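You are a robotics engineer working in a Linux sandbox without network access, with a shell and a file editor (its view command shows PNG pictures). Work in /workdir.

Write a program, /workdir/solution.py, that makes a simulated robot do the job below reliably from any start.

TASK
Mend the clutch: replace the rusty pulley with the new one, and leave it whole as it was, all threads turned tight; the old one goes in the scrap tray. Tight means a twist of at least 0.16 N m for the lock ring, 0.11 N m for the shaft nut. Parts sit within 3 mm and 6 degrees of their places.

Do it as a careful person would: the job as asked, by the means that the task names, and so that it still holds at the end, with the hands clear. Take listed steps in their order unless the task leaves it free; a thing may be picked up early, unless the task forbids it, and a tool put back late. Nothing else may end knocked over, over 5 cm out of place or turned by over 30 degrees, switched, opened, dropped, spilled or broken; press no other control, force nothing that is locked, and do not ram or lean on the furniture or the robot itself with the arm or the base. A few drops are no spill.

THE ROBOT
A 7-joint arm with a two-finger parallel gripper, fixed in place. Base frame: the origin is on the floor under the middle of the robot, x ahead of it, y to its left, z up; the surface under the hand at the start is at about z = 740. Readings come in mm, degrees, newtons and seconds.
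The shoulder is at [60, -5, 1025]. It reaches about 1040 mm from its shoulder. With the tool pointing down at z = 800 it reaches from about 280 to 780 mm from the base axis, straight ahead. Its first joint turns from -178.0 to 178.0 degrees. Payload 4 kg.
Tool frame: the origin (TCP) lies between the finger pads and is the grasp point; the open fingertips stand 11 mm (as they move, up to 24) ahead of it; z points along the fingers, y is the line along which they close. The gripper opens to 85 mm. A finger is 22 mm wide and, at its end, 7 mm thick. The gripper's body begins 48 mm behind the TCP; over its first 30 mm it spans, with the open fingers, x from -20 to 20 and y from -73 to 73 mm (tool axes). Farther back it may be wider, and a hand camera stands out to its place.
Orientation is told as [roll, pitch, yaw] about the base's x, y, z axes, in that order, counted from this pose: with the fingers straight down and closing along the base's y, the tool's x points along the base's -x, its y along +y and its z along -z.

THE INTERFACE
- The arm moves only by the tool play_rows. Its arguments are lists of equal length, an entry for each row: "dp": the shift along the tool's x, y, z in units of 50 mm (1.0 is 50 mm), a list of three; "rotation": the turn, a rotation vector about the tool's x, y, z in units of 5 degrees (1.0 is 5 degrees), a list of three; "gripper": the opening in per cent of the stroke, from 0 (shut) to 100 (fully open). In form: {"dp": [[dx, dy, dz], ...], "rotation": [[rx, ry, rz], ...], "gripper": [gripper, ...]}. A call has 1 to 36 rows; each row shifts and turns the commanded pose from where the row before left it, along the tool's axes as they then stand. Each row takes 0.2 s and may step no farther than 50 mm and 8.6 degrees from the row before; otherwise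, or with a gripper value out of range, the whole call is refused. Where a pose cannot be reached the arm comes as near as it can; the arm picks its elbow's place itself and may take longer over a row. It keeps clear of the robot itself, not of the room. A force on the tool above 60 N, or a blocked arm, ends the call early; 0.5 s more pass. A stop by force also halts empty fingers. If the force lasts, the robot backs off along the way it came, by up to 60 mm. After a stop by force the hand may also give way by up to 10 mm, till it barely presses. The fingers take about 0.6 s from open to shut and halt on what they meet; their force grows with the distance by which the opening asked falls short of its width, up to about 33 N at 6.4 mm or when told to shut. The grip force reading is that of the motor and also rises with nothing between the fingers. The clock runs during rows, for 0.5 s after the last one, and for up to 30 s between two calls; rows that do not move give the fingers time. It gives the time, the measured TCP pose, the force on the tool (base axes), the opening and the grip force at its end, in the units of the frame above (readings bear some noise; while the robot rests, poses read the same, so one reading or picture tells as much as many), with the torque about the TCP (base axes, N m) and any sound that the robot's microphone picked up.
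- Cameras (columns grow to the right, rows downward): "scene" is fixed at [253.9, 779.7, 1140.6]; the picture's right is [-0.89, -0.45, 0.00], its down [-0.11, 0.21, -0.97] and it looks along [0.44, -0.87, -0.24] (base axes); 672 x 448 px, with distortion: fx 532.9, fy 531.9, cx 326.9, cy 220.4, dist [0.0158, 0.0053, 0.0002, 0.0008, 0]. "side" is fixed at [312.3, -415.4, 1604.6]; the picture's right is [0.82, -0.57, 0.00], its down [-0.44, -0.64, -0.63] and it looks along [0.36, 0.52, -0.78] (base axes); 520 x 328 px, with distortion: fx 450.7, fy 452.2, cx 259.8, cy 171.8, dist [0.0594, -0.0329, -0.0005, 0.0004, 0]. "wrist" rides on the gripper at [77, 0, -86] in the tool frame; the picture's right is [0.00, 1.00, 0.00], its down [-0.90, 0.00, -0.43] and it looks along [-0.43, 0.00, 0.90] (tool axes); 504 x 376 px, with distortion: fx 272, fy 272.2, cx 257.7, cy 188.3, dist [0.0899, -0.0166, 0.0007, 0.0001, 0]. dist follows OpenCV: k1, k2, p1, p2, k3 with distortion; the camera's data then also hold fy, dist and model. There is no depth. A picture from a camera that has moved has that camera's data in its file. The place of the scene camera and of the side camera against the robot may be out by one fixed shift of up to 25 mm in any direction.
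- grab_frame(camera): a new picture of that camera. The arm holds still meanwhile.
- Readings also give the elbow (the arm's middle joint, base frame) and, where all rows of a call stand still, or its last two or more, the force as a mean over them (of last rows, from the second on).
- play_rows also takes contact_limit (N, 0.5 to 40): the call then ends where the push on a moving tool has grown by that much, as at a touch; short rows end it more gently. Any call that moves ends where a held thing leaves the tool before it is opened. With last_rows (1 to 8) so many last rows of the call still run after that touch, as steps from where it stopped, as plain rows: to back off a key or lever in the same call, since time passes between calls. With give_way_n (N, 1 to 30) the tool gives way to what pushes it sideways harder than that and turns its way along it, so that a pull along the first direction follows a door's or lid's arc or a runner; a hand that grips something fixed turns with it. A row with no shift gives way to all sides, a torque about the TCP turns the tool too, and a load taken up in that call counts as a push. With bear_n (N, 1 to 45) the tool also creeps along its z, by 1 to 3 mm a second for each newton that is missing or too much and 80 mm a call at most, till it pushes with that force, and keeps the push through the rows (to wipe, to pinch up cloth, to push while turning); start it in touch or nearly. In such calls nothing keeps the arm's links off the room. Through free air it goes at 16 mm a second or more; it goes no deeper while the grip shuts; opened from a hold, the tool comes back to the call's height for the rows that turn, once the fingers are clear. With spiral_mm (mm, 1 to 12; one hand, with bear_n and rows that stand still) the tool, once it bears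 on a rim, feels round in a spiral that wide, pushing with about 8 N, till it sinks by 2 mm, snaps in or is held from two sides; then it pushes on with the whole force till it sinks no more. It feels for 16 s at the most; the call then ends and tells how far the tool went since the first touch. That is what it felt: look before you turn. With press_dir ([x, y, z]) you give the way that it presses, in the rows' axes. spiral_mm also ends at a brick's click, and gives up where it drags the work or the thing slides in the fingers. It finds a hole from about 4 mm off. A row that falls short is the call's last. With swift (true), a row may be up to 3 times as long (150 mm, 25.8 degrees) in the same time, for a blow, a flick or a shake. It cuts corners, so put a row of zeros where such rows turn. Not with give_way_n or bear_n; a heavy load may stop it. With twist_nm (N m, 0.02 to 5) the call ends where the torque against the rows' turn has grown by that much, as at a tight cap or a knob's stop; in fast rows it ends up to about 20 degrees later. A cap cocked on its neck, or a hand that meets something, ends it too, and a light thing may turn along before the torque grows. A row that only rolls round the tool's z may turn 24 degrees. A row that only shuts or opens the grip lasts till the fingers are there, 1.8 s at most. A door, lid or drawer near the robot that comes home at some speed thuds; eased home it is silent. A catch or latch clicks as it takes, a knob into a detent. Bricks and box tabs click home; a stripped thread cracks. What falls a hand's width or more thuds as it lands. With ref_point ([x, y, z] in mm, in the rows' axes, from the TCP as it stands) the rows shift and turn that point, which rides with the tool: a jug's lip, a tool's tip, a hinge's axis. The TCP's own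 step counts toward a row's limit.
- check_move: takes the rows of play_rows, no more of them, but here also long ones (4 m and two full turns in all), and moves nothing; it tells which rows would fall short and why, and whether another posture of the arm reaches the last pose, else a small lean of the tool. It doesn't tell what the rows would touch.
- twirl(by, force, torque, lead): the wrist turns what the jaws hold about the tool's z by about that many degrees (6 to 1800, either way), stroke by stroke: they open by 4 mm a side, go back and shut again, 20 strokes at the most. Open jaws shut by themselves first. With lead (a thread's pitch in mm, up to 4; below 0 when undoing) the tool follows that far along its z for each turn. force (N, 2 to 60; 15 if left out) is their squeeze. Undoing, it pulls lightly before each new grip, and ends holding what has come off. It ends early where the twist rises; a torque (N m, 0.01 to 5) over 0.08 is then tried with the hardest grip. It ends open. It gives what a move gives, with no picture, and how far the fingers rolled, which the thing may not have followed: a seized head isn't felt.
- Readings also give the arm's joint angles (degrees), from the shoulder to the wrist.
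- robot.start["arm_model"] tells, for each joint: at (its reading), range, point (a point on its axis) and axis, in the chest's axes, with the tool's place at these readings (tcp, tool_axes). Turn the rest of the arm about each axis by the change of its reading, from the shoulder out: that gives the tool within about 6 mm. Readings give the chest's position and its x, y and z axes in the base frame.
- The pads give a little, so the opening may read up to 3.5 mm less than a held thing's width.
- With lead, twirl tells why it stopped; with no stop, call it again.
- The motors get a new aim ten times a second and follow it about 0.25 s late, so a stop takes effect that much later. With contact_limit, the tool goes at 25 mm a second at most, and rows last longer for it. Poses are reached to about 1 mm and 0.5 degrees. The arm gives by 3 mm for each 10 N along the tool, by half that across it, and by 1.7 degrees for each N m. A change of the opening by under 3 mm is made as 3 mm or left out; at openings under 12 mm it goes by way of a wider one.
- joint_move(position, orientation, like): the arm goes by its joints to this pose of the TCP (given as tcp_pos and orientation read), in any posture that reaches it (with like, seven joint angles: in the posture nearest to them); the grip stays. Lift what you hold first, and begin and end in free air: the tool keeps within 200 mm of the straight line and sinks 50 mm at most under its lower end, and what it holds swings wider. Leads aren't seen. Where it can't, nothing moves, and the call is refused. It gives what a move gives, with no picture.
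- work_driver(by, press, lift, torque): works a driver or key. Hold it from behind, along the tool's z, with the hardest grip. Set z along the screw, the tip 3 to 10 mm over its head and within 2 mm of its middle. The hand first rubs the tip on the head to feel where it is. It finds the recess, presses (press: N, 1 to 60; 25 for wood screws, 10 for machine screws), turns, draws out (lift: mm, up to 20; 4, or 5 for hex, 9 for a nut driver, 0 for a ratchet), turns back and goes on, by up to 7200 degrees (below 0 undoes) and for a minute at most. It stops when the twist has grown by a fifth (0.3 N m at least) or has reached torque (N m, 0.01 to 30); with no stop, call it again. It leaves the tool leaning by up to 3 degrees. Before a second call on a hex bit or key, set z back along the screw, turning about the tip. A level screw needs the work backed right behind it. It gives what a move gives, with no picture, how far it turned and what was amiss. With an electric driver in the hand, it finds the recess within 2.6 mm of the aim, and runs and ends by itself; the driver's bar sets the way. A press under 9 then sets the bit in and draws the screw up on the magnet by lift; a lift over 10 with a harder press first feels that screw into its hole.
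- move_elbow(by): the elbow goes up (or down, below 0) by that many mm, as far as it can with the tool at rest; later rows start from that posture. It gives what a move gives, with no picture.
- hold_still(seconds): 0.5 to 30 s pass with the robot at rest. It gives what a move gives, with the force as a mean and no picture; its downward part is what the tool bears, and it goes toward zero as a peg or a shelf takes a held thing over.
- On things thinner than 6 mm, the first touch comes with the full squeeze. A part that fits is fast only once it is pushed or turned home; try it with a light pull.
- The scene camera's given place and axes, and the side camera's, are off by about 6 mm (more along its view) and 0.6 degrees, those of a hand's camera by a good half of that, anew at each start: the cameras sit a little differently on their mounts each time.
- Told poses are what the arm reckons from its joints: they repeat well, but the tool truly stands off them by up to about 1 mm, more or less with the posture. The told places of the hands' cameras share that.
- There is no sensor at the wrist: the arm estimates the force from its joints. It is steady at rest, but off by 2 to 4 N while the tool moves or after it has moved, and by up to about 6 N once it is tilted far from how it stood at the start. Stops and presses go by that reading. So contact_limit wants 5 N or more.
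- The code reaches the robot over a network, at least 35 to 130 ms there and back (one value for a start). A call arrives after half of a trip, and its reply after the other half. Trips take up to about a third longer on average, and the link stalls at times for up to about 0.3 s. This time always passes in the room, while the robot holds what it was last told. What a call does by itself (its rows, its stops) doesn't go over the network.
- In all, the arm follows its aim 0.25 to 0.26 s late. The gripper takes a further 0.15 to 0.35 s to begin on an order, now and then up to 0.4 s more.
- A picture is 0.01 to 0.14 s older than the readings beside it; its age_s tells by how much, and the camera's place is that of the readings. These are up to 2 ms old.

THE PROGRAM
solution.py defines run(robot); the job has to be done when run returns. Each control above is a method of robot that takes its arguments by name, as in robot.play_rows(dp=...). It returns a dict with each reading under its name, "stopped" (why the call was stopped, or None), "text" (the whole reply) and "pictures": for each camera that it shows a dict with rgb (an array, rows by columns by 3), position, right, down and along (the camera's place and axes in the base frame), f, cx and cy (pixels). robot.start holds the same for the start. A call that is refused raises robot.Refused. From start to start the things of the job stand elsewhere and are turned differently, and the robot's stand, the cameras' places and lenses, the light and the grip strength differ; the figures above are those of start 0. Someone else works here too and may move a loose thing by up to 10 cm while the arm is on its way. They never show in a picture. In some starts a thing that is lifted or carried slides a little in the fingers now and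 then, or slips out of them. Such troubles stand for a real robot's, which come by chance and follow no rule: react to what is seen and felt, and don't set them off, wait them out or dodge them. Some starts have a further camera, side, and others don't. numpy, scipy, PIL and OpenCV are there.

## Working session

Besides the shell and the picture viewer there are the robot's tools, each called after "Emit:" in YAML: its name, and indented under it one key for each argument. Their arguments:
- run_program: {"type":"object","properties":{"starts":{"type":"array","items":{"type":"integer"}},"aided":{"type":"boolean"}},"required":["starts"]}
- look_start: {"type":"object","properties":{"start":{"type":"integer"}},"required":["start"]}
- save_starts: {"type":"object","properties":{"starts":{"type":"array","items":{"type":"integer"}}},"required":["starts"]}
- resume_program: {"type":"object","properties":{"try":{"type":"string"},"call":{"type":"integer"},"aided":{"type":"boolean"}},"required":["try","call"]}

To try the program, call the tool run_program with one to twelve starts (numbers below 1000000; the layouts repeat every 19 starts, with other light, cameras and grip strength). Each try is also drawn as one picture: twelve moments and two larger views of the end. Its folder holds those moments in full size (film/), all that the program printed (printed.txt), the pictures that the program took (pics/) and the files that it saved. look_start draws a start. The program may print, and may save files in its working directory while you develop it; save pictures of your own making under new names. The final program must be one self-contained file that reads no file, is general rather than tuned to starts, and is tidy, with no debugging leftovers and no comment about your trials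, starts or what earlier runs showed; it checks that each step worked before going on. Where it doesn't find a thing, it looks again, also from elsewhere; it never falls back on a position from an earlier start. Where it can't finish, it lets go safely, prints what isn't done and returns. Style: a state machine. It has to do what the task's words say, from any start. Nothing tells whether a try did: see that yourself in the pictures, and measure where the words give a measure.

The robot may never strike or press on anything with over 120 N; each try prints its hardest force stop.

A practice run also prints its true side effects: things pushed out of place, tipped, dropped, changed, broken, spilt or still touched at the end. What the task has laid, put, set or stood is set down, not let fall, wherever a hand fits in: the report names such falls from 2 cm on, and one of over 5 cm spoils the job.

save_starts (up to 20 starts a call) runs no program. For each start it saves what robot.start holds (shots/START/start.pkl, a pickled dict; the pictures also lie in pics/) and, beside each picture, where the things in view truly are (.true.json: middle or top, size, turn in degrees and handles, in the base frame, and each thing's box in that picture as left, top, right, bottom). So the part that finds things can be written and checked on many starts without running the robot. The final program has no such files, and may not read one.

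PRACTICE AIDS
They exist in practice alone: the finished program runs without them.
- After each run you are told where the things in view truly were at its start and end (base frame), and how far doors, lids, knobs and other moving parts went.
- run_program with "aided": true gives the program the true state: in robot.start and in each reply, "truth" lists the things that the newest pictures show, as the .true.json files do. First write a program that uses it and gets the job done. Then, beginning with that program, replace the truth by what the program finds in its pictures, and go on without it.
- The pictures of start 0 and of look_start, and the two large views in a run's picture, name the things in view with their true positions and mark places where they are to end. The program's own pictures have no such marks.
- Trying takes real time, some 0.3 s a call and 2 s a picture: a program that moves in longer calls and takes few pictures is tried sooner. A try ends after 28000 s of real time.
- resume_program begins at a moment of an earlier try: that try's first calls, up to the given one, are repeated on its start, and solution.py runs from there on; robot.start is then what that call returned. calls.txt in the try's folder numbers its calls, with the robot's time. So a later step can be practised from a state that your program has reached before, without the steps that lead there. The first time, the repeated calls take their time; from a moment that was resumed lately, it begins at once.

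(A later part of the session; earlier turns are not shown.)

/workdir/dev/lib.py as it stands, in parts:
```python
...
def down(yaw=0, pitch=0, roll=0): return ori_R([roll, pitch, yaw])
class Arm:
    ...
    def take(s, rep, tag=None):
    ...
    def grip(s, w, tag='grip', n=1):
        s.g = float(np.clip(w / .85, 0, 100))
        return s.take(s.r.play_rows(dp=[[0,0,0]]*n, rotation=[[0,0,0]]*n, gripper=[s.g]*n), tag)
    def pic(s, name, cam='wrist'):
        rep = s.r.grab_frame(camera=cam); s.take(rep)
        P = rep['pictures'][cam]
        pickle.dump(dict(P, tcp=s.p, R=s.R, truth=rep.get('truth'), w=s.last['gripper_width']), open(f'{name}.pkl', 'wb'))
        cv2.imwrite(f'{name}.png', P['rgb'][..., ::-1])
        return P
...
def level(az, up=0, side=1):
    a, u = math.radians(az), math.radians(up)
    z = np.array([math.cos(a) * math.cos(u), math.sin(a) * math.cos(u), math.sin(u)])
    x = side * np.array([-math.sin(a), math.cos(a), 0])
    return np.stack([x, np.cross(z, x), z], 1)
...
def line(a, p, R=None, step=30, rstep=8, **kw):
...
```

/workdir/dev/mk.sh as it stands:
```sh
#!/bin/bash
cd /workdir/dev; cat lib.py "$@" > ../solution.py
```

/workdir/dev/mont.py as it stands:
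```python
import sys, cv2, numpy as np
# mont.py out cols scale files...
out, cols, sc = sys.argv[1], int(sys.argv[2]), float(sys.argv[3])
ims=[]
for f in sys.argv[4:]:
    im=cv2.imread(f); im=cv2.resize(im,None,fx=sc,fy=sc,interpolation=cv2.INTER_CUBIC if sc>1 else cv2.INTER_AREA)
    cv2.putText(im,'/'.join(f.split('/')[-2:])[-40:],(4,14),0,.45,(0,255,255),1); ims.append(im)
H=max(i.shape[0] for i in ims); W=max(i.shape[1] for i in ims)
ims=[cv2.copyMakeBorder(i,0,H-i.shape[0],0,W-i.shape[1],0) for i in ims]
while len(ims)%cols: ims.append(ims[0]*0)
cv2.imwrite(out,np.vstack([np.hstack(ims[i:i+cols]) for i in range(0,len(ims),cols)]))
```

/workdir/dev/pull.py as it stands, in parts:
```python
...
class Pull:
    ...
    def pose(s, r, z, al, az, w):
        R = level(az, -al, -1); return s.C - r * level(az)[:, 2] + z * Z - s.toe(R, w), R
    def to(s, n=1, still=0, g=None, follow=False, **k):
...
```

```bash
cd /workdir/dev; cat > e22.py <<'E'
def run(robot):
    a = Arm(robot); a.cp, a.cR = a.p, a.R
    C = np.array([661, 31, 0.]); AZ = 68; u = level(AZ)[:, 2]
    def rep(s=''):
        r = a.last; a.take(robot.grab_frame(camera='scene')); t = a.truth['new pulley']
        print(s, 'lag', np.round(a.p - a.cp, 1), 'o', r['orientation'], 'F', r['force'], 'w', r['gripper_width'], r['gripper_force'], '|', t['centre'], t['yaw'], t['tilt'], t['foot_top_z'], str(r['stopped'])[:50])
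    line(a, a.p + [0, 0, 130]); line(a, [640, -50, 1000], down(180)); line(a, [660, 250, 950], down(290), w=48)
    a.take(robot.grab_frame(camera='scene')); n = np.array(a.truth['new pulley']['centre']) * [1, 1, 0]
    R = down(290); v = R[:, 1]
    g = n - 29.3 * v
    for k in range(4):
        line(a, g + [0, 0, 815], R, still=1); a.pic('a0')
        n2 = np.array(a.truth['new pulley']['centre']) * [1, 1, 0]
        if np.linalg.norm(n2 - n) < 2: break
        n = n2; g = n - 29.3 * v
    line(a, g + [0, 0, 784], step=8, still=2)
    a.grip(0, n=3, tag=None); rep('shut'); zg = a.p[2] - 749
    line(a, g + [0, 0, 800], step=4)
    line(a, g + [-40, -20, 975], step=25)
    def hold(e, z, th):
        R = level(AZ, -90 - th, -1)
        return C + e * u + z * Z - R @ np.array([0, 29.3, zg]), R
    line(a, *hold(6, 935, 0), step=25, still=2); rep('over'); a.pic('b0')
    line(a, *hold(5.5, 897, 0), step=4); rep('thread')
    line(a, *hold(4.5, 890, 10), step=2, rstep=2); rep('t10')
    line(a, *hold(3.5, 886, 16), step=2, rstep=2); rep('t16')
    line(a, *hold(0, 883, 19), step=1, rstep=1, still=1); rep('t19')
    line(a, *hold(0, 880, 19), step=1, rstep=1, still=1); rep('set'); a.pic('b2')
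    a.grip(43, n=3, tag=None); rep('open')
    line(a, a.cp - 35 * a.cR[:, 2], step=5); rep('up'); a.pic('b3')
    S = Pull(a, C, AZ); S.name = 'new pulley'; to = S.to
    line(a, a.cp + [0, 0, 25], down(158), w=50); line(a, *S.pose(60, 945, 55, AZ, 50), w=50)
    def at(th, l, ov, w, pull=0):
        t = math.radians(th); s = 15.3 + 47.5 - ov
        return dict(al=th, w=w, r=-15.2 + pull + s * math.cos(t) + (w - 26) / 2 * math.sin(t), z=885 - l + s * math.sin(t) - (w - 26) / 2 * math.cos(t))
    k = at(21, 7.6, -15, 50); S.r, S.z, S.al, S.w = k['r'], k['z'], 21, 50
    line(a, *S.pose(S.r, S.z, S.al, AZ, S.w), still=1); m = S.rep(); S.P0, S.F0 = m[3:]; a.pic('c0')
    to(6, 1, **at(21, 7.6, 10, 50)); S.rep('in')
    to(4, 1, follow=True, **at(21, 7.6, 10, 32)); S.rep('32')
    to(1, 3, g=0, **at(21, 7.6, 10, 26)); S.rep('shut'); a.pic('c1')
    for th, l in ((19, 5.5), (15, 5), (11, 5), (7, 5), (3, 5.5), (0, 7), (-1, 10), (-1, 13)):
        to(4, **at(th, l, 10, 26, 1.5 if th > 5 else 0)); S.rep(f'{th} {l}')
    a.pic('c2')
E
./mk.sh pull.py e22.py
```

```text
(no output)
```

Emit:
resume_program:
  try: "023_start0"
  call: 180
  aided: true

```text
start 0: the program ran to its end; ended at 598 s after 63 calls; force stops 0; side effects: ac body is still touched; ac pulley is still touched; picture: runs/026_start0/film.png
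truly, at the start (base frame, mm): new pulley middle [725.0, 283.0, 762.0], turned 34.0 degrees; drive plate middle [661.0, 30.0, 893.0], turned -90.0 degrees; shaft nut middle [661.0, 30.0, 911.0], turned -90.0 degrees; rusty pulley middle [661.0, 30.0, 866.0], turned -90.0 degrees; scrap tray top [681.0, -185.0, 753.0], turned -90.0 degrees
truly, at the end (base frame, mm): new pulley middle [661.0, 30.0, 890.0], turned -92.0 degrees; drive plate middle [480.0, -90.0, 760.0], turned -90.0 degrees; lock ring middle [540.0, 221.0, 753.0], turned 90.0 degrees; shaft nut middle [561.0, 151.0, 753.0], turned 30.0 degrees; rusty pulley middle [691.0, -170.0, 766.0], turned -112.0 degrees; small compressor middle [661.0, 31.0, 833.0], turned -90.0 degrees; clutch repair board middle [646.0, 31.0, 744.0], turned -90.0 degrees; scrap tray middle [681.0, -184.0, 763.0], turned -90.0 degrees; clutch leaflet middle [911.0, 30.0, 873.0], turned -90.0 degrees
g [-0.8 -0.2 -0.9] o [9.9, 0.1, 158.2] F [0.3, -0.3, -5.9] w 36.9 33.0 | [663.0, 37.0, 902.0] -92.0 10 [879.0, 925.0] None
t16 lag [-0.3 -0.7 -1.5] o [15.9, -0.1, 158.2] F [0.9, -0.4, -3.3] w 37.2 33.0 | [663.0, 37.0, 897.0] -92.0 16 [868.0, 926.0] None
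t19 lag [ 0.2 -0.4 -0.8] o [18.9, -0.1, 158.2] F [-0.8, -0.6, -3.3] w 37.2 32.8 | [663.0, 35.0, 895.0] -91.0 19 [863.0, 927.0] None
set lag [ 0.1 -0.4  2.2] o [19.0, 0.0, 158.2] F [2.3, 0.7, 2.0] w 37.2 33.1 | [663.0, 35.0, 895.0] -91.0 19 [863.0, 927.0] None
open lag [0.9 2.  0.9] o [18.8, 0.0, 158.3] F [1.3, 0.9, -1.9] w 42.2 0.0 | [663.0, 35.0, 895.0] -91.0 19 [863.0, 926.0] None
up lag [-0.3  0.1  0.2] o [18.9, 0.0, 158.2] F [0.6, 0.1, 1.8] w 42.9 0.1 | [663.0, 35.0, 895.0] -91.0 19 [863.0, 926.0] None
 cmd 61.7 894.1 21.0 az 68 | r 61.4 z 893.3 al 21.1 P -2.4 Fz 1.8 w 49.8 gf 0.0 | [663.0, 35.0, 895.0] yaw -91.0 tilt 19 [863.0, 926.0] None
in cmd 38.4 885.1 21.0 az 68 | r 39.5 z 885.0 al 21.2 P 1.5 Fz -0.7 w 49.8 gf 0.0 | [663.0, 35.0, 895.0] yaw -91.0 tilt 19 [863.0, 926.0] None
32 cmd 35.2 893.5 21.0 az 68 | r 35.4 z 892.8 al 21.2 P 0.8 Fz -1.0 w 31.5 gf 0.0 | [663.0, 35.0, 895.0] yaw -91.0 tilt 19 [863.0, 926.0] None
shut cmd 34.1 896.3 21.0 az 68 | r 35.5 z 893.2 al 21.3 P 4.0 Fz -0.7 w 26.2 gf 32.6 | [663.0, 35.0, 895.0] yaw -91.0 tilt 19 [863.0, 926.0] None
19 5.5 cmd 36.2 896.7 19.0 az 68 | r 35.3 z 893.7 al 19.5 P 0.6 Fz -6.2 w 25.8 gf 32.9 | [663.0, 35.0, 895.0] yaw -91.0 tilt 19 [863.0, 926.0] None
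15 5 cmd 37.3 893.7 15.0 az 68 | r 36.2 z 893.1 al 15.6 P -0.3 Fz -1.5 w 25.5 gf 32.6 | [663.0, 34.0, 896.0] yaw -92.0 tilt 16 [866.0, 925.0] None
11 5 cmd 38.1 890.1 11.0 az 68 | r 37.1 z 888.7 al 11.6 P -3.1 Fz -0.7 w 25.5 gf 32.9 | [662.0, 33.0, 894.0] yaw -92.0 tilt 12 [868.0, 920.0] None
7 5 cmd 38.7 886.4 7.0 az 68 | r 37.8 z 884.7 al 7.5 P -0.9 Fz -1.3 w 25.5 gf 33.0 | [662.0, 32.0, 893.0] yaw -93.0 tilt 8 [871.0, 914.0] None
3 5.5 cmd 37.5 882.3 3.0 az 68 | r 37.8 z 882.4 al 3.8 P 0.3 Fz -1.9 w 25.5 gf 32.6 | [662.0, 31.0, 893.0] yaw -93.0 tilt 5 [875.0, 910.0] None
0 7 cmd 37.6 878.0 0.0 az 68 | r 37.6 z 877.1 al 0.7 P 1.3 Fz 1.2 w 25.5 gf 32.5 | [661.0, 31.0, 890.0] yaw -92.0 tilt 2 [875.0, 904.0] None
-1 10 cmd 37.6 874.1 -1.0 az 68 | r 37.7 z 876.3 al -0.8 P 1.9 Fz 6.0 w 25.5 gf 32.6 | [661.0, 31.0, 890.0] yaw -92.0 tilt 0 [877.0, 903.0] None
-1 13 cmd 37.6 871.1 -1.0 az 68 | r 37.7 z 876.3 al -1.1 P 2.4 Fz 10.4 w 25.5 gf 32.2 | [661.0, 30.0, 890.0] yaw -92.0 tilt 0 [877.0, 903.0] None
```

```bash
cd /workdir; cut -c1-190 runs/026_start0/printed.txt | head -6;  python3 dev/mont.py /tmp/m.png 3 1 runs/026_start0/{a0,b0,b3,c0,c1,c2}.png
```

```text
shut lag [-0.5 -0.6  0.7] o [0.1, -0.1, -69.7] F [1.8, -0.7, 1.1] w 37.2 33.0 | [637.0, 274.0, 762.0] 40.0 0 [749.0, 775.0] None
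over lag [-0.3 -0.2 -1.1] o [-0.1, 0.1, 158.4] F [1.4, -1.1, -5.2] w 37.2 32.5 | [664.0, 37.0, 948.0] -92.0 0 [934.0, 961.0] None
thread lag [ 0.3 -0.5 -0.7] o [0.0, 0.1, 158.4] F [0.8, -0.3, -2.4] w 36.9 32.7 | [664.0, 36.0, 909.0] -92.0 0 [896.0, 923.0] None
t10 lag [-0.8 -0.2 -0.9] o [9.9, 0.1, 158.2] F [0.3, -0.3, -5.9] w 36.9 33.0 | [663.0, 37.0, 902.0] -92.0 10 [879.0, 925.0] None
t16 lag [-0.3 -0.7 -1.5] o [15.9, -0.1, 158.2] F [0.9, -0.4, -3.3] w 37.2 33.0 | [663.0, 37.0, 897.0] -92.0 16 [868.0, 926.0] None
t19 lag [ 0.2 -0.4 -0.8] o [18.9, -0.1, 158.2] F [-0.8, -0.6, -3.3] w 37.2 32.8 | [663.0, 35.0, 895.0] -91.0 19 [863.0, 927.0] None
```

View /tmp/m.png

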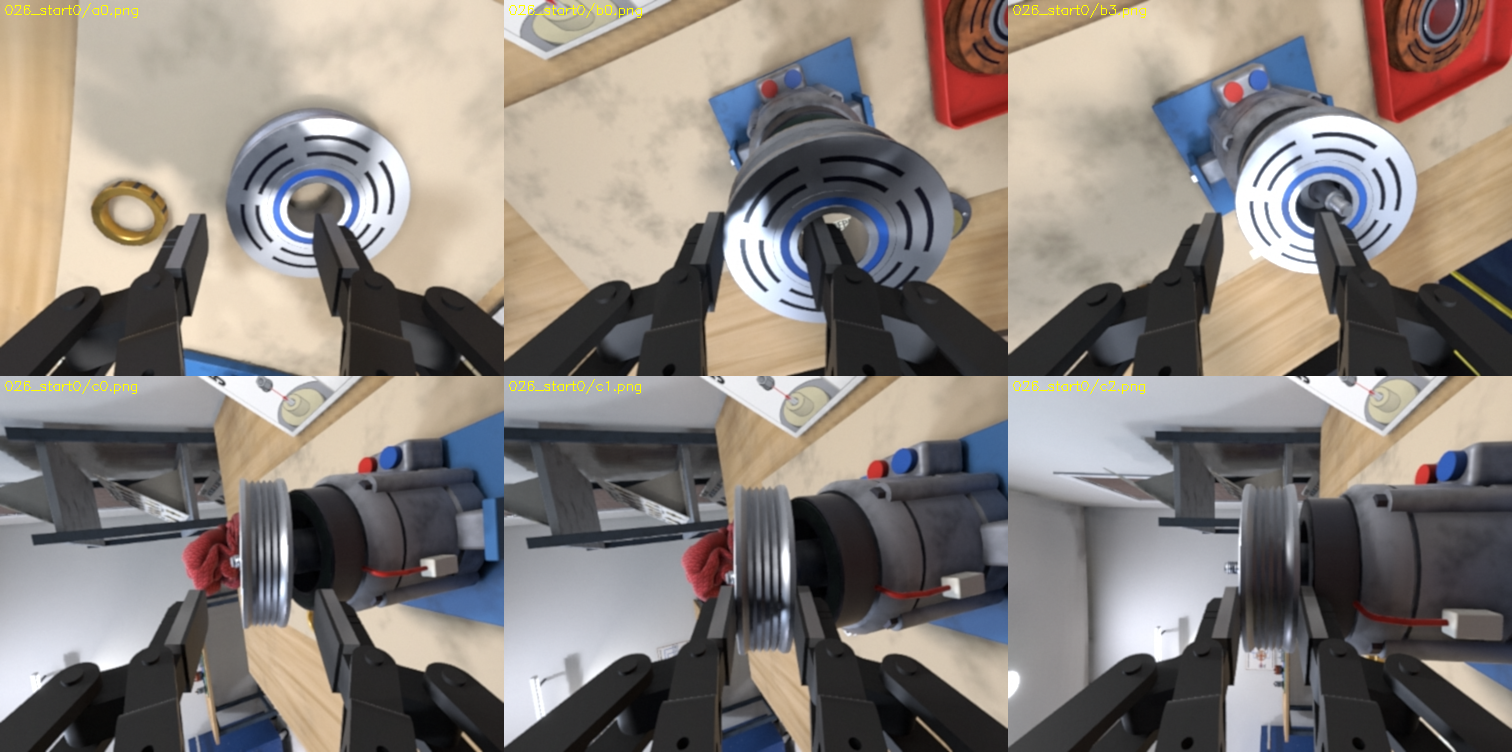

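```bash
cd /workdir/dev; ls; cat lib.py pull.py mk.sh
```

```text
e1.py
e10.py
e11.py
e12.py
e13.py
e14.py
e15.py
e16.py
e17.py
e18.py
e19.py
e2.py
e20.py
e21.py
e22.py
e3.py
e4.py
e5.py
e6.py
e7.py
e8.py
e9.py
geo.py
kin.py
lib.py
mk.sh
mont.py
pull.py
import math, pickle
import numpy as np, cv2
from scipy.spatial.transform import Rotation as Rot
R0 = np.diag([-1., 1., -1.])
def ori_R(o): return Rot.from_euler('xyz', o, degrees=True).as_matrix() @ R0
def R_ori(R): return Rot.from_matrix(R @ R0.T).as_euler('xyz', degrees=True)
def down(yaw=0, pitch=0, roll=0): return ori_R([roll, pitch, yaw])
class Arm:
    def __init__(s, robot):
        s.r = robot; s.n = 0; s.truth = {}
        s.take(robot.start); s.g = s.last['gripper_width'] / .85
        s.g = min(100, s.g)
    def take(s, rep, tag=None):
        if 'tcp_pos' in rep:
            s.last = rep; s.p = np.array(rep['tcp_pos'], float); s.R = ori_R(rep['orientation'])
        for t in (rep.get('truth') or []):
            if isinstance(t, dict): s.truth[t['name']] = t
        if tag:
            print(f"[{tag}] t={rep.get('time_s')} p={rep.get('tcp_pos')} o={rep.get('orientation')} F={rep.get('force')} T={rep.get('ft_torque')} w={rep.get('gripper_width')} gf={rep.get('gripper_force')} stop={str(rep.get('stopped'))[:150]}")
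            known = ('stopped','mean force','time_s','tcp_pos','orientation','force:','ft_torque','gripper_width','gripper_force','elbow','chest','joint angles','truth','joints allow')
            for l in rep['text'].split('\n'):
                if not l.startswith(known): print('      >', l[:400])
        return rep
    def rows(s, p, R, step=40, rstep=8., n=None):
        rv = Rot.from_matrix(s.R.T @ R).as_rotvec()
        ang = np.degrees(np.linalg.norm(rv))
        if ang > 1 and abs(rv[2]) > .9999*np.linalg.norm(rv): rstep = max(rstep, 8)
        n = n or max(1, int(math.ceil(max(np.linalg.norm(p - s.p) / step, ang / rstep))))
        dp = []; rot = []
        for i in range(n):
            Ri = s.R @ Rot.from_rotvec(rv * i / n).as_matrix()
            dp.append((Ri.T @ (p - s.p) / n / 50).tolist()); rot.append((np.degrees(rv) / n / 5).tolist())
        return dp, rot
    def go(s, p=None, R=None, w=None, step=40, rstep=8., tag='go', still=0, n=None, **kw):
        p = s.p if p is None else np.array(p, float); R = s.R if R is None else R
        if w is not None: s.g = float(np.clip(w / .85, 0, 100))
        dp, rot = s.rows(p, R, step, rstep, n)
        dp += [[0, 0, 0]] * still; rot += [[0, 0, 0]] * still
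        for i in range(0, len(dp), 36):
            rep = s.take(s.r.play_rows(dp=dp[i:i+36], rotation=rot[i:i+36], gripper=[s.g]*len(dp[i:i+36]), **kw), tag)
            if rep['stopped']: break
        return rep
    def grip(s, w, tag='grip', n=1):
        s.g = float(np.clip(w / .85, 0, 100))
        return s.take(s.r.play_rows(dp=[[0,0,0]]*n, rotation=[[0,0,0]]*n, gripper=[s.g]*n), tag)
    def pic(s, name, cam='wrist'):
        rep = s.r.grab_frame(camera=cam); s.take(rep)
        P = rep['pictures'][cam]
        pickle.dump(dict(P, tcp=s.p, R=s.R, truth=rep.get('truth'), w=s.last['gripper_width']), open(f'{name}.pkl', 'wb'))
        cv2.imwrite(f'{name}.png', P['rgb'][..., ::-1])
        return P
    def look(s, target, dist, R):
        c = np.array([77, 0, -86.]); a = np.array([-.4278, 0, .9038])
        return s.go(np.array(target, float) - R @ (c + a * dist), R)
    def tr(s, *names):
        s.take(s.r.grab_frame(camera='scene'))
        for n, t in s.truth.items():
            if not names or any(k in n for k in names): print('      T', n, t.get('centre'), t.get('size'), 'yaw', t.get('yaw'), 'tilt', t.get('tilt'), t.get('foot_top_z'))
    def twirl(s, tag='twirl', **kw):
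        rep = s.take(s.r.twirl(**kw), tag); s.g = s.last['gripper_width'] / .85
        return rep
    def jm(s, p, R, like=None, tag='jm'):
        if like is None:
            az = math.degrees(math.atan2(p[1], p[0] - 60)); yaw = R_ori(R)[2]
            like = [az, 40, 0, 65, 0, 75, (yaw - az) % 360 - 180]
        rep = s.take(s.r.joint_move(position=[float(x) for x in p], orientation=[float(x) for x in R_ori(R)], like=[float(x) for x in like]), tag)
        print('      q', rep['joint angles'])
        return rep
def tip(w): return 24 - 57 * (1 - math.cos(math.asin((w / 2 - 5.2) / 57))) * .94
def level(az, up=0, side=1):
    a, u = math.radians(az), math.radians(up)
    z = np.array([math.cos(a) * math.cos(u), math.sin(a) * math.cos(u), math.sin(u)])
    x = side * np.array([-math.sin(a), math.cos(a), 0])
    return np.stack([x, np.cross(z, x), z], 1)
def rel(a, dp=(0, 0, 0), n=1, still=0, w=None, tag='rel', **kw):
    if w is not None: a.g = float(np.clip(w / .85, 0, 100))
    v = (a.R.T @ np.array(dp, float) / n / 50).tolist()
    return a.take(a.r.play_rows(dp=[v]*n + [[0,0,0]]*still, rotation=[[0,0,0]]*(n+still), gripper=[a.g]*(n+still), **kw), tag)
def short(a, name, d=None, C=None):
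    r = a.last; a.take(a.r.grab_frame(camera='scene')); t = a.truth[name]
    F = np.array(r['force']); off = (a.p - C) @ d
    print(f"off {off:.1f} z {a.p[2]:.1f} o {r['orientation']} P {F @ d:.1f} Fz {F[2]:.1f} w {r['gripper_width']} gf {r['gripper_force']} | {t['centre']} yaw {t['yaw']} tilt {t['tilt']} {t['foot_top_z']} {str(r['stopped'])[:40]}")
def path(a, poses, w=None, tag=None, still=0, **kw):
    """rows through absolute commanded poses, from the tracked commanded pose a.cp, a.cR"""
    if w is not None: a.g = float(np.clip(w / .85, 0, 100))
    dp, rot = [], []
    for p, R in poses:
        dp.append((a.cR.T @ (p - a.cp) / 50).tolist()); rot.append((np.degrees(Rot.from_matrix(a.cR.T @ R).as_rotvec()) / 5).tolist())
        a.cp, a.cR = np.array(p, float), R
    dp += [[0,0,0]]*still; rot += [[0,0,0]]*still
    r = a.take(a.r.play_rows(dp=dp, rotation=rot, gripper=[a.g]*len(dp), **kw), tag)
    if r['stopped']: a.cp, a.cR = a.p, a.R
    return r
def line(a, p, R=None, step=30, rstep=8, **kw):
    R = a.cR if R is None else R; p = np.array(p, float)
    rv = Rot.from_matrix(a.cR.T @ R).as_rotvec()
    n = max(1, int(math.ceil(max(np.linalg.norm(p - a.cp) / step, np.degrees(np.linalg.norm(rv)) / rstep))))
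    P = [(a.cp + (p - a.cp) * i / n, a.cR @ Rot.from_rotvec(rv * i / n).as_matrix()) for i in range(1, n + 1)]
    for i in range(0, n, 32):
        r = path(a, P[i:i+32], **kw)
        if r['stopped']: break
    return r
def jmc(a, p, R, **kw):
    a.jm(p, R, **kw); a.cp, a.cR = np.array(p, float), R
LOG = []
Z = np.array([0, 0, 1.])
class Pull:
    name = 'rusty pulley'
    def __init__(s, a, C, AZ):
        s.a = a; s.C = C; s.AZ = AZ
        s.w = 85.; s.az = AZ; s.r = 52; s.z = 920; s.al = 55; s.P0 = 0; s.F0 = 0
    def toe(s, R, w):
        k = -1 if R[2, 1] > 0 else 1
        return R[:, 2] * tip(w) + k * R[:, 1] * w / 2
    def pose(s, r, z, al, az, w):
        R = level(az, -al, -1); return s.C - r * level(az)[:, 2] + z * Z - s.toe(R, w), R
    def to(s, n=1, still=0, g=None, follow=False, **k):
        a = s.a
        A = np.array([s.r, s.z, s.al, s.az, s.w])
        for x, v in k.items(): setattr(s, x, v)
        B = np.array([s.r, s.z, s.al, s.az, s.w])
        V = [A + (B - A) * i / n for i in range(1, n + 1)]
        if not follow: return path(a, [s.pose(*v) for v in V], still=still, w=g)
        dp, rot, gs = [], [], []
        for v in V:
            p, R = s.pose(*v)
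            dp.append((a.cR.T @ (p - a.cp) / 50).tolist()); rot.append((np.degrees(Rot.from_matrix(a.cR.T @ R).as_rotvec()) / 5).tolist()); gs.append(min(100, v[4] / .85))
            a.cp, a.cR = p, R
        a.g = gs[-1]
        return a.take(a.r.play_rows(dp=dp + [[0,0,0]]*still, rotation=rot + [[0,0,0]]*still, gripper=gs + [a.g]*still))
    def meas(s):
        a = s.a; d = -level(s.az)[:, 2]
        q = a.p + s.toe(a.R, a.last['gripper_width']) - s.C; F = np.array(a.last['force'])
        return q @ d, q[2], -math.degrees(math.asin(a.R[2, 2])), F @ d - s.P0, F[2] - s.F0
    def rep(s, tag=''):
        a = s.a; r = a.last; m = s.meas(); LOG.append(dict(cp=a.cp, cR=a.cR, p=a.p, R=a.R, q=r['joint angles'], F=r['force'], T=r['ft_torque'], w=r['gripper_width'])); pickle.dump(LOG, open('log.pkl', 'wb')); a.take(a.r.grab_frame(camera='scene')); t = a.truth[s.name]
        print(f"{tag} cmd {s.r:.1f} {s.z:.1f} {s.al:.1f} az {s.az} | r {m[0]:.1f} z {m[1]:.1f} al {m[2]:.1f} P {m[3]:.1f} Fz {m[4]:.1f} w {r['gripper_width']} gf {r['gripper_force']} | {t['centre']} yaw {t['yaw']} tilt {t['tilt']} {t['foot_top_z']} {str(r['stopped'])[:40]}")
        return m
#!/bin/bash
cd /workdir/dev; cat lib.py "$@" > ../solution.py
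```

```bash
cd /workdir/dev; for f in e18.py e19.py e20.py e22.py; do echo "#### $f"; cat $f; done; tail -30 ../runs/026_start0/calls.txt
```

```text
#### e18.py
def run(robot):
    a = Arm(robot)
    C = np.array([661, 30, 0.]); AZ = 68
    a.go([520, 100, 1020]); jmc(a, [600, -80, 1000], down(158))
    S = Pull(a, C, AZ); to, rep = S.to, S.rep; S.al = 58
    line(a, *S.pose(S.r, S.z, S.al, S.az, S.w), w=85)
    to(6, 2, z=865); m = rep('near'); S.P0, S.F0 = m[3:]
    to(6, 1, r=50, z=848.5)
    to(5, 1, r=44.5)
    to(8, 0, z=853.5, r=43)
    to(4, 2, w=78, g=78)
    to(2, 3, w=77, g=69); m = rep('squeeze')
    sa, ca = math.sin(math.radians(S.al)), math.cos(math.radians(S.al))
    w0 = a.last['gripper_width']
    for i in range(7):
        w = a.last['gripper_width']; h = (w0 - w) / ca
        if h > 11.5: break
        s = min(3 + h * .5, 8)
        to(10 if i else 5, az=AZ + (15 if i % 2 else -15), w=w - .5, r=47.5 - s * ca - 1.5, z=853 + h + 1.5 - s * sa, g=w - 8); m = rep(f'h {h:.1f}')
    w = a.last['gripper_width']; ze = m[1] + (47.7 - m[0]) * sa / ca; print('edge', ze)
    zt = lambda al: ze - 5.7 * math.tan(math.radians(al))
    need = lambda al: 46 * math.sin(math.radians(al)) + (916 - zt(al)) * math.cos(math.radians(al))
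    print('need', [round(need(x), 1) for x in (58, 52, 46, 40, 34)])
    to(5, az=AZ, r=39, z=zt(58) + 2, w=w); m = rep('mid')
    for al in (52, 46, 40, 34, 28):
        g = min(need(al), a.last['gripper_width'] + 1) - 4
        to(3, al=al, r=38, z=zt(al) + 2.5, w=need(al) if al > 37 else g, g=g); m = rep(f'g {g:.1f}')
    for al in (18, 9, 0):
        to(4, al=al, r=m[0] - 5, z=zt(al) + 2); m = rep()
    a.pic('c0')
    to(6, 1, r=m[0] - 7); m = rep('in')
    for w in (55, 42, 31):
        to(4, 1, w=w, follow=True, r=m[0] - 4); m = rep(f'w {w}')
    to(2, 3, w=26, g=0); m = rep('shut'); a.pic('d0')
    for i in range(10):
        to(8, az=AZ + (8 if S.az < AZ else -8), z=m[1] + 6, al=S.al - .7 * m[2], r=m[0] - 1.5); m = rep()
        if i % 3 == 2: a.pic(f'e{i:02d}')
        if a.last['stopped'] or m[1] > 878: break
    a.pic('f0'); a.tr('compressor')
#### e19.py
def run(robot):
    a = Arm(robot)
    C = np.array([661, 31, 0.]); AZ = 68
    S = Pull(a, C, AZ); to, rep = S.to, S.rep
    S.r, S.z, S.al, S.w = 37.1, 865.2, 0, 26; a.cp, a.cR = S.pose(S.r, S.z, S.al, S.az, S.w); a.g = 0
    S.P0, S.F0 = .3, 1.
    m = rep('start')
    for al in (-1, -2, -3, -4, -5):
        to(3, al=al, r=m[0] - 1, z=m[1] + 5); m = rep()
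        if m[1] > 868: break
    for i in range(10):
        to(5, r=m[0] - 1, z=m[1] + 6); m = rep()
        if m[1] > 880: break
    a.pic('f0'); a.tr('compressor')
#### e20.py
def run(robot):
    a = Arm(robot)
    C = np.array([661, 31, 0.]); AZ = 68
    S = Pull(a, C, AZ); to, rep = S.to, S.rep
    S.r, S.z, S.al, S.w = 37.1, 865.2, 0, 26; a.cp, a.cR = S.pose(S.r, S.z, S.al, S.az, S.w); a.g = 0
    S.P0, S.F0 = .3, 1.
    to(3, al=-1.5, r=40.5, z=868); m = rep()
    to(12, al=-2.5, z=890); m = rep()
    to(10, z=935); m = rep(); a.pic('f0')
    # to the tray
    T = C + [20, -215, 0]; u = level(45)[:, 2]; E = T + 40 * u
    S.C = E
    def tipat(beta, al, s):
        b, l = math.radians(beta), math.radians(al)
        return dict(r=95 * math.cos(b) - s * math.cos(l), z=753 + 95 * math.sin(b) - s * math.sin(l), al=al)
    k = tipat(35, 35, 7); S.az = 45; S.r, S.z, S.al = k['r'], 935, 0
    p, R = S.pose(S.r, S.z, 0, 56, S.w)
    line(a, p, R, step=15, rstep=4); rep('over')
    S.az = 56
    to(10, az=45, al=35, z=k['z'] + 30); rep('tilt'); print(a.last['joint angles'])
    to(4, 1, z=k['z'] + 10); rep('low')
    p, R = S.pose(S.r, k['z'] - 5, 35, 45, 26); line(a, p, R, step=1, contact_limit=5); m = rep('touch'); a.pic('g0', 'scene'); a.pic('g1')
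    S.r, S.z = m[0], m[1]; S.C = E + [0, 0, 0]
    to(4, 1, w=46, follow=True, **tipat(31, 38, 9)); rep('open')
    for b, al in ((26, 43), (21, 48), (16, 52), (12, 55)):
        to(3, **tipat(b, al, 9)); rep()
    a.pic('g2', 'scene')
    to(8, r=S.r + 12); rep('away')
    to(5, z=S.z + 80); rep('up'); a.pic('g3', 'scene')
    a.tr()
#### e22.py
def run(robot):
    a = Arm(robot); a.cp, a.cR = a.p, a.R
    C = np.array([661, 31, 0.]); AZ = 68; u = level(AZ)[:, 2]
    def rep(s=''):
        r = a.last; a.take(robot.grab_frame(camera='scene')); t = a.truth['new pulley']
        print(s, 'lag', np.round(a.p - a.cp, 1), 'o', r['orientation'], 'F', r['force'], 'w', r['gripper_width'], r['gripper_force'], '|', t['centre'], t['yaw'], t['tilt'], t['foot_top_z'], str(r['stopped'])[:50])
    line(a, a.p + [0, 0, 130]); line(a, [640, -50, 1000], down(180)); line(a, [660, 250, 950], down(290), w=48)
    a.take(robot.grab_frame(camera='scene')); n = np.array(a.truth['new pulley']['centre']) * [1, 1, 0]
    R = down(290); v = R[:, 1]
    g = n - 29.3 * v
    for k in range(4):
        line(a, g + [0, 0, 815], R, still=1); a.pic('a0')
        n2 = np.array(a.truth['new pulley']['centre']) * [1, 1, 0]
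        if np.linalg.norm(n2 - n) < 2: break
        n = n2; g = n - 29.3 * v
    line(a, g + [0, 0, 784], step=8, still=2)
    a.grip(0, n=3, tag=None); rep('shut'); zg = a.p[2] - 749
    line(a, g + [0, 0, 800], step=4)
    line(a, g + [-40, -20, 975], step=25)
    def hold(e, z, th):
        R = level(AZ, -90 - th, -1)
        return C + e * u + z * Z - R @ np.array([0, 29.3, zg]), R
    line(a, *hold(6, 935, 0), step=25, still=2); rep('over'); a.pic('b0')
    line(a, *hold(5.5, 897, 0), step=4); rep('thread')
    line(a, *hold(4.5, 890, 10), step=2, rstep=2); rep('t10')
    line(a, *hold(3.5, 886, 16), step=2, rstep=2); rep('t16')
    line(a, *hold(0, 883, 19), step=1, rstep=1, still=1); rep('t19')
    line(a, *hold(0, 880, 19), step=1, rstep=1, still=1); rep('set'); a.pic('b2')
    a.grip(43, n=3, tag=None); rep('open')
    line(a, a.cp - 35 * a.cR[:, 2], step=5); rep('up'); a.pic('b3')
    S = Pull(a, C, AZ); S.name = 'new pulley'; to = S.to
    line(a, a.cp + [0, 0, 25], down(158), w=50); line(a, *S.pose(60, 945, 55, AZ, 50), w=50)
    def at(th, l, ov, w, pull=0):
        t = math.radians(th); s = 15.3 + 47.5 - ov
        return dict(al=th, w=w, r=-15.2 + pull + s * math.cos(t) + (w - 26) / 2 * math.sin(t), z=885 - l + s * math.sin(t) - (w - 26) / 2 * math.cos(t))
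    k = at(21, 7.6, -15, 50); S.r, S.z, S.al, S.w = k['r'], k['z'], 21, 50
    line(a, *S.pose(S.r, S.z, S.al, AZ, S.w), still=1); m = S.rep(); S.P0, S.F0 = m[3:]; a.pic('c0')
    to(6, 1, **at(21, 7.6, 10, 50)); S.rep('in')
    to(4, 1, follow=True, **at(21, 7.6, 10, 32)); S.rep('32')
    to(1, 3, g=0, **at(21, 7.6, 10, 26)); S.rep('shut'); a.pic('c1')
    for th, l in ((19, 5.5), (15, 5), (11, 5), (7, 5), (3, 5.5), (0, 7), (-1, 10), (-1, 13)):
        to(4, **at(th, l, 10, 26, 1.5 if th > 5 else 0)); S.rep(f'{th} {l}')
    a.pic('c2')
214 573.4 s grab_frame
215 574.7 s play_rows
216 577.0 s play_rows
217 578.8 s play_rows
218 578.8 s grab_frame
219 578.9 s grab_frame
220 581.6 s play_rows
221 581.6 s grab_frame
222 583.4 s play_rows
223 583.4 s grab_frame
224 585.2 s play_rows
225 585.2 s grab_frame
226 585.3 s grab_frame
227 586.7 s play_rows
228 586.7 s grab_frame
229 588.1 s play_rows
230 588.1 s grab_frame
231 589.5 s play_rows
232 589.5 s grab_frame
233 590.9 s play_rows
234 590.9 s grab_frame
235 593.0 s play_rows
236 593.1 s grab_frame
237 594.5 s play_rows
238 594.5 s grab_frame
239 596.6 s play_rows
240 596.7 s grab_frame
241 598.0 s play_rows
242 598.1 s grab_frame
243 598.2 s grab_frame
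```

View /workdir/start0/pics/000_scene.png

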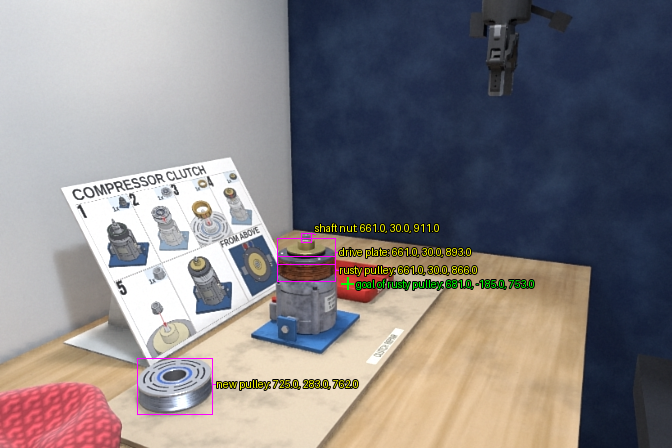

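```bash
cd /workdir; tail -30 runs/026_start0/printed.txt | cut -c1-260; ls runs/026_start0; cat dev/geo.py dev/mont.py; cat start0/pics/000_wrist.json
```

```text
shut lag [-0.5 -0.6  0.7] o [0.1, -0.1, -69.7] F [1.8, -0.7, 1.1] w 37.2 33.0 | [637.0, 274.0, 762.0] 40.0 0 [749.0, 775.0] None
over lag [-0.3 -0.2 -1.1] o [-0.1, 0.1, 158.4] F [1.4, -1.1, -5.2] w 37.2 32.5 | [664.0, 37.0, 948.0] -92.0 0 [934.0, 961.0] None
thread lag [ 0.3 -0.5 -0.7] o [0.0, 0.1, 158.4] F [0.8, -0.3, -2.4] w 36.9 32.7 | [664.0, 36.0, 909.0] -92.0 0 [896.0, 923.0] None
t10 lag [-0.8 -0.2 -0.9] o [9.9, 0.1, 158.2] F [0.3, -0.3, -5.9] w 36.9 33.0 | [663.0, 37.0, 902.0] -92.0 10 [879.0, 925.0] None
t16 lag [-0.3 -0.7 -1.5] o [15.9, -0.1, 158.2] F [0.9, -0.4, -3.3] w 37.2 33.0 | [663.0, 37.0, 897.0] -92.0 16 [868.0, 926.0] None
t19 lag [ 0.2 -0.4 -0.8] o [18.9, -0.1, 158.2] F [-0.8, -0.6, -3.3] w 37.2 32.8 | [663.0, 35.0, 895.0] -91.0 19 [863.0, 927.0] None
set lag [ 0.1 -0.4  2.2] o [19.0, 0.0, 158.2] F [2.3, 0.7, 2.0] w 37.2 33.1 | [663.0, 35.0, 895.0] -91.0 19 [863.0, 927.0] None
open lag [0.9 2.  0.9] o [18.8, 0.0, 158.3] F [1.3, 0.9, -1.9] w 42.2 0.0 | [663.0, 35.0, 895.0] -91.0 19 [863.0, 926.0] None
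up lag [-0.3  0.1  0.2] o [18.9, 0.0, 158.2] F [0.6, 0.1, 1.8] w 42.9 0.1 | [663.0, 35.0, 895.0] -91.0 19 [863.0, 926.0] None
 cmd 61.7 894.1 21.0 az 68 | r 61.4 z 893.3 al 21.1 P -2.4 Fz 1.8 w 49.8 gf 0.0 | [663.0, 35.0, 895.0] yaw -91.0 tilt 19 [863.0, 926.0] None
in cmd 38.4 885.1 21.0 az 68 | r 39.5 z 885.0 al 21.2 P 1.5 Fz -0.7 w 49.8 gf 0.0 | [663.0, 35.0, 895.0] yaw -91.0 tilt 19 [863.0, 926.0] None
32 cmd 35.2 893.5 21.0 az 68 | r 35.4 z 892.8 al 21.2 P 0.8 Fz -1.0 w 31.5 gf 0.0 | [663.0, 35.0, 895.0] yaw -91.0 tilt 19 [863.0, 926.0] None
shut cmd 34.1 896.3 21.0 az 68 | r 35.5 z 893.2 al 21.3 P 4.0 Fz -0.7 w 26.2 gf 32.6 | [663.0, 35.0, 895.0] yaw -91.0 tilt 19 [863.0, 926.0] None
19 5.5 cmd 36.2 896.7 19.0 az 68 | r 35.3 z 893.7 al 19.5 P 0.6 Fz -6.2 w 25.8 gf 32.9 | [663.0, 35.0, 895.0] yaw -91.0 tilt 19 [863.0, 926.0] None
15 5 cmd 37.3 893.7 15.0 az 68 | r 36.2 z 893.1 al 15.6 P -0.3 Fz -1.5 w 25.5 gf 32.6 | [663.0, 34.0, 896.0] yaw -92.0 tilt 16 [866.0, 925.0] None
11 5 cmd 38.1 890.1 11.0 az 68 | r 37.1 z 888.7 al 11.6 P -3.1 Fz -0.7 w 25.5 gf 32.9 | [662.0, 33.0, 894.0] yaw -92.0 tilt 12 [868.0, 920.0] None
7 5 cmd 38.7 886.4 7.0 az 68 | r 37.8 z 884.7 al 7.5 P -0.9 Fz -1.3 w 25.5 gf 33.0 | [662.0, 32.0, 893.0] yaw -93.0 tilt 8 [871.0, 914.0] None
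3 5.5 cmd 37.5 882.3 3.0 az 68 | r 37.8 z 882.4 al 3.8 P 0.3 Fz -1.9 w 25.5 gf 32.6 | [662.0, 31.0, 893.0] yaw -93.0 tilt 5 [875.0, 910.0] None
0 7 cmd 37.6 878.0 0.0 az 68 | r 37.6 z 877.1 al 0.7 P 1.3 Fz 1.2 w 25.5 gf 32.5 | [661.0, 31.0, 890.0] yaw -92.0 tilt 2 [875.0, 904.0] None
-1 10 cmd 37.6 874.1 -1.0 az 68 | r 37.7 z 876.3 al -0.8 P 1.9 Fz 6.0 w 25.5 gf 32.6 | [661.0, 31.0, 890.0] yaw -92.0 tilt 0 [877.0, 903.0] None
-1 13 cmd 37.6 871.1 -1.0 az 68 | r 37.7 z 876.3 al -1.1 P 2.4 Fz 10.4 w 25.5 gf 32.2 | [661.0, 30.0, 890.0] yaw -92.0 tilt 0 [877.0, 903.0] None
a0.pkl
a0.png
b0.pkl
b0.png
b2.pkl
b2.png
b3.pkl
b3.png
c0.pkl
c0.png
c1.pkl
c1.png
c2.pkl
c2.png
calls.txt
film
film.png
log.pkl
pics
printed.txt
solution.py
import pickle, numpy as np, cv2
def proj(P, X):
    X = np.asarray(X, float); d = X - P['position']
    z = d @ P['along']; x = d @ P['right'] / z; y = d @ P['down'] / z
    k1, k2, p1, p2, k3 = P['dist']; r2 = x*x + y*y; k = 1 + k1*r2 + k2*r2*r2 + k3*r2**3
    return np.stack([P['f']*(x*k + 2*p1*x*y + p2*(r2+2*x*x)) + P['cx'], P['fy']*(y*k + p1*(r2+2*y*y) + 2*p2*x*y) + P['cy']], -1)
def ortho(P, o, u, v, ur, vr, s):
    U, V = np.meshgrid(np.arange(ur[0], ur[1], 1/s), np.arange(vr[0], vr[1], 1/s))
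    X = np.array(o, float) + U[..., None]*np.array(u, float) + V[..., None]*np.array(v, float)
    m = proj(P, X).astype(np.float32)
    return cv2.remap(P['rgb'], m[..., 0], m[..., 1], cv2.INTER_CUBIC)
def load(f): return pickle.load(open(f, 'rb'))
import sys, cv2, numpy as np
# mont.py out cols scale files...
out, cols, sc = sys.argv[1], int(sys.argv[2]), float(sys.argv[3])
ims=[]
for f in sys.argv[4:]:
    im=cv2.imread(f); im=cv2.resize(im,None,fx=sc,fy=sc,interpolation=cv2.INTER_CUBIC if sc>1 else cv2.INTER_AREA)
    cv2.putText(im,'/'.join(f.split('/')[-2:])[-40:],(4,14),0,.45,(0,255,255),1); ims.append(im)
H=max(i.shape[0] for i in ims); W=max(i.shape[1] for i in ims)
ims=[cv2.copyMakeBorder(i,0,H-i.shape[0],0,W-i.shape[1],0) for i in ims]
while len(ims)%cols: ims.append(ims[0]*0)
cv2.imwrite(out,np.vstack([np.hstack(ims[i:i+cols]) for i in range(0,len(ims),cols)]))
{"position": [324.7, -172.6, 1231.6], "right": [0.0011, 1.0, 0.0006], "down": [0.9038, -0.0013, 0.4278], "along": [0.4278, -0.0, -0.9038], "f": 272.0, "cx": 257.7, "cy": 188.3, "fy": 272.2, "dist": [0.0899, -0.0166, 0.0007, 0.0001, 0], "model": "radial", "age_s": 0.095}
```

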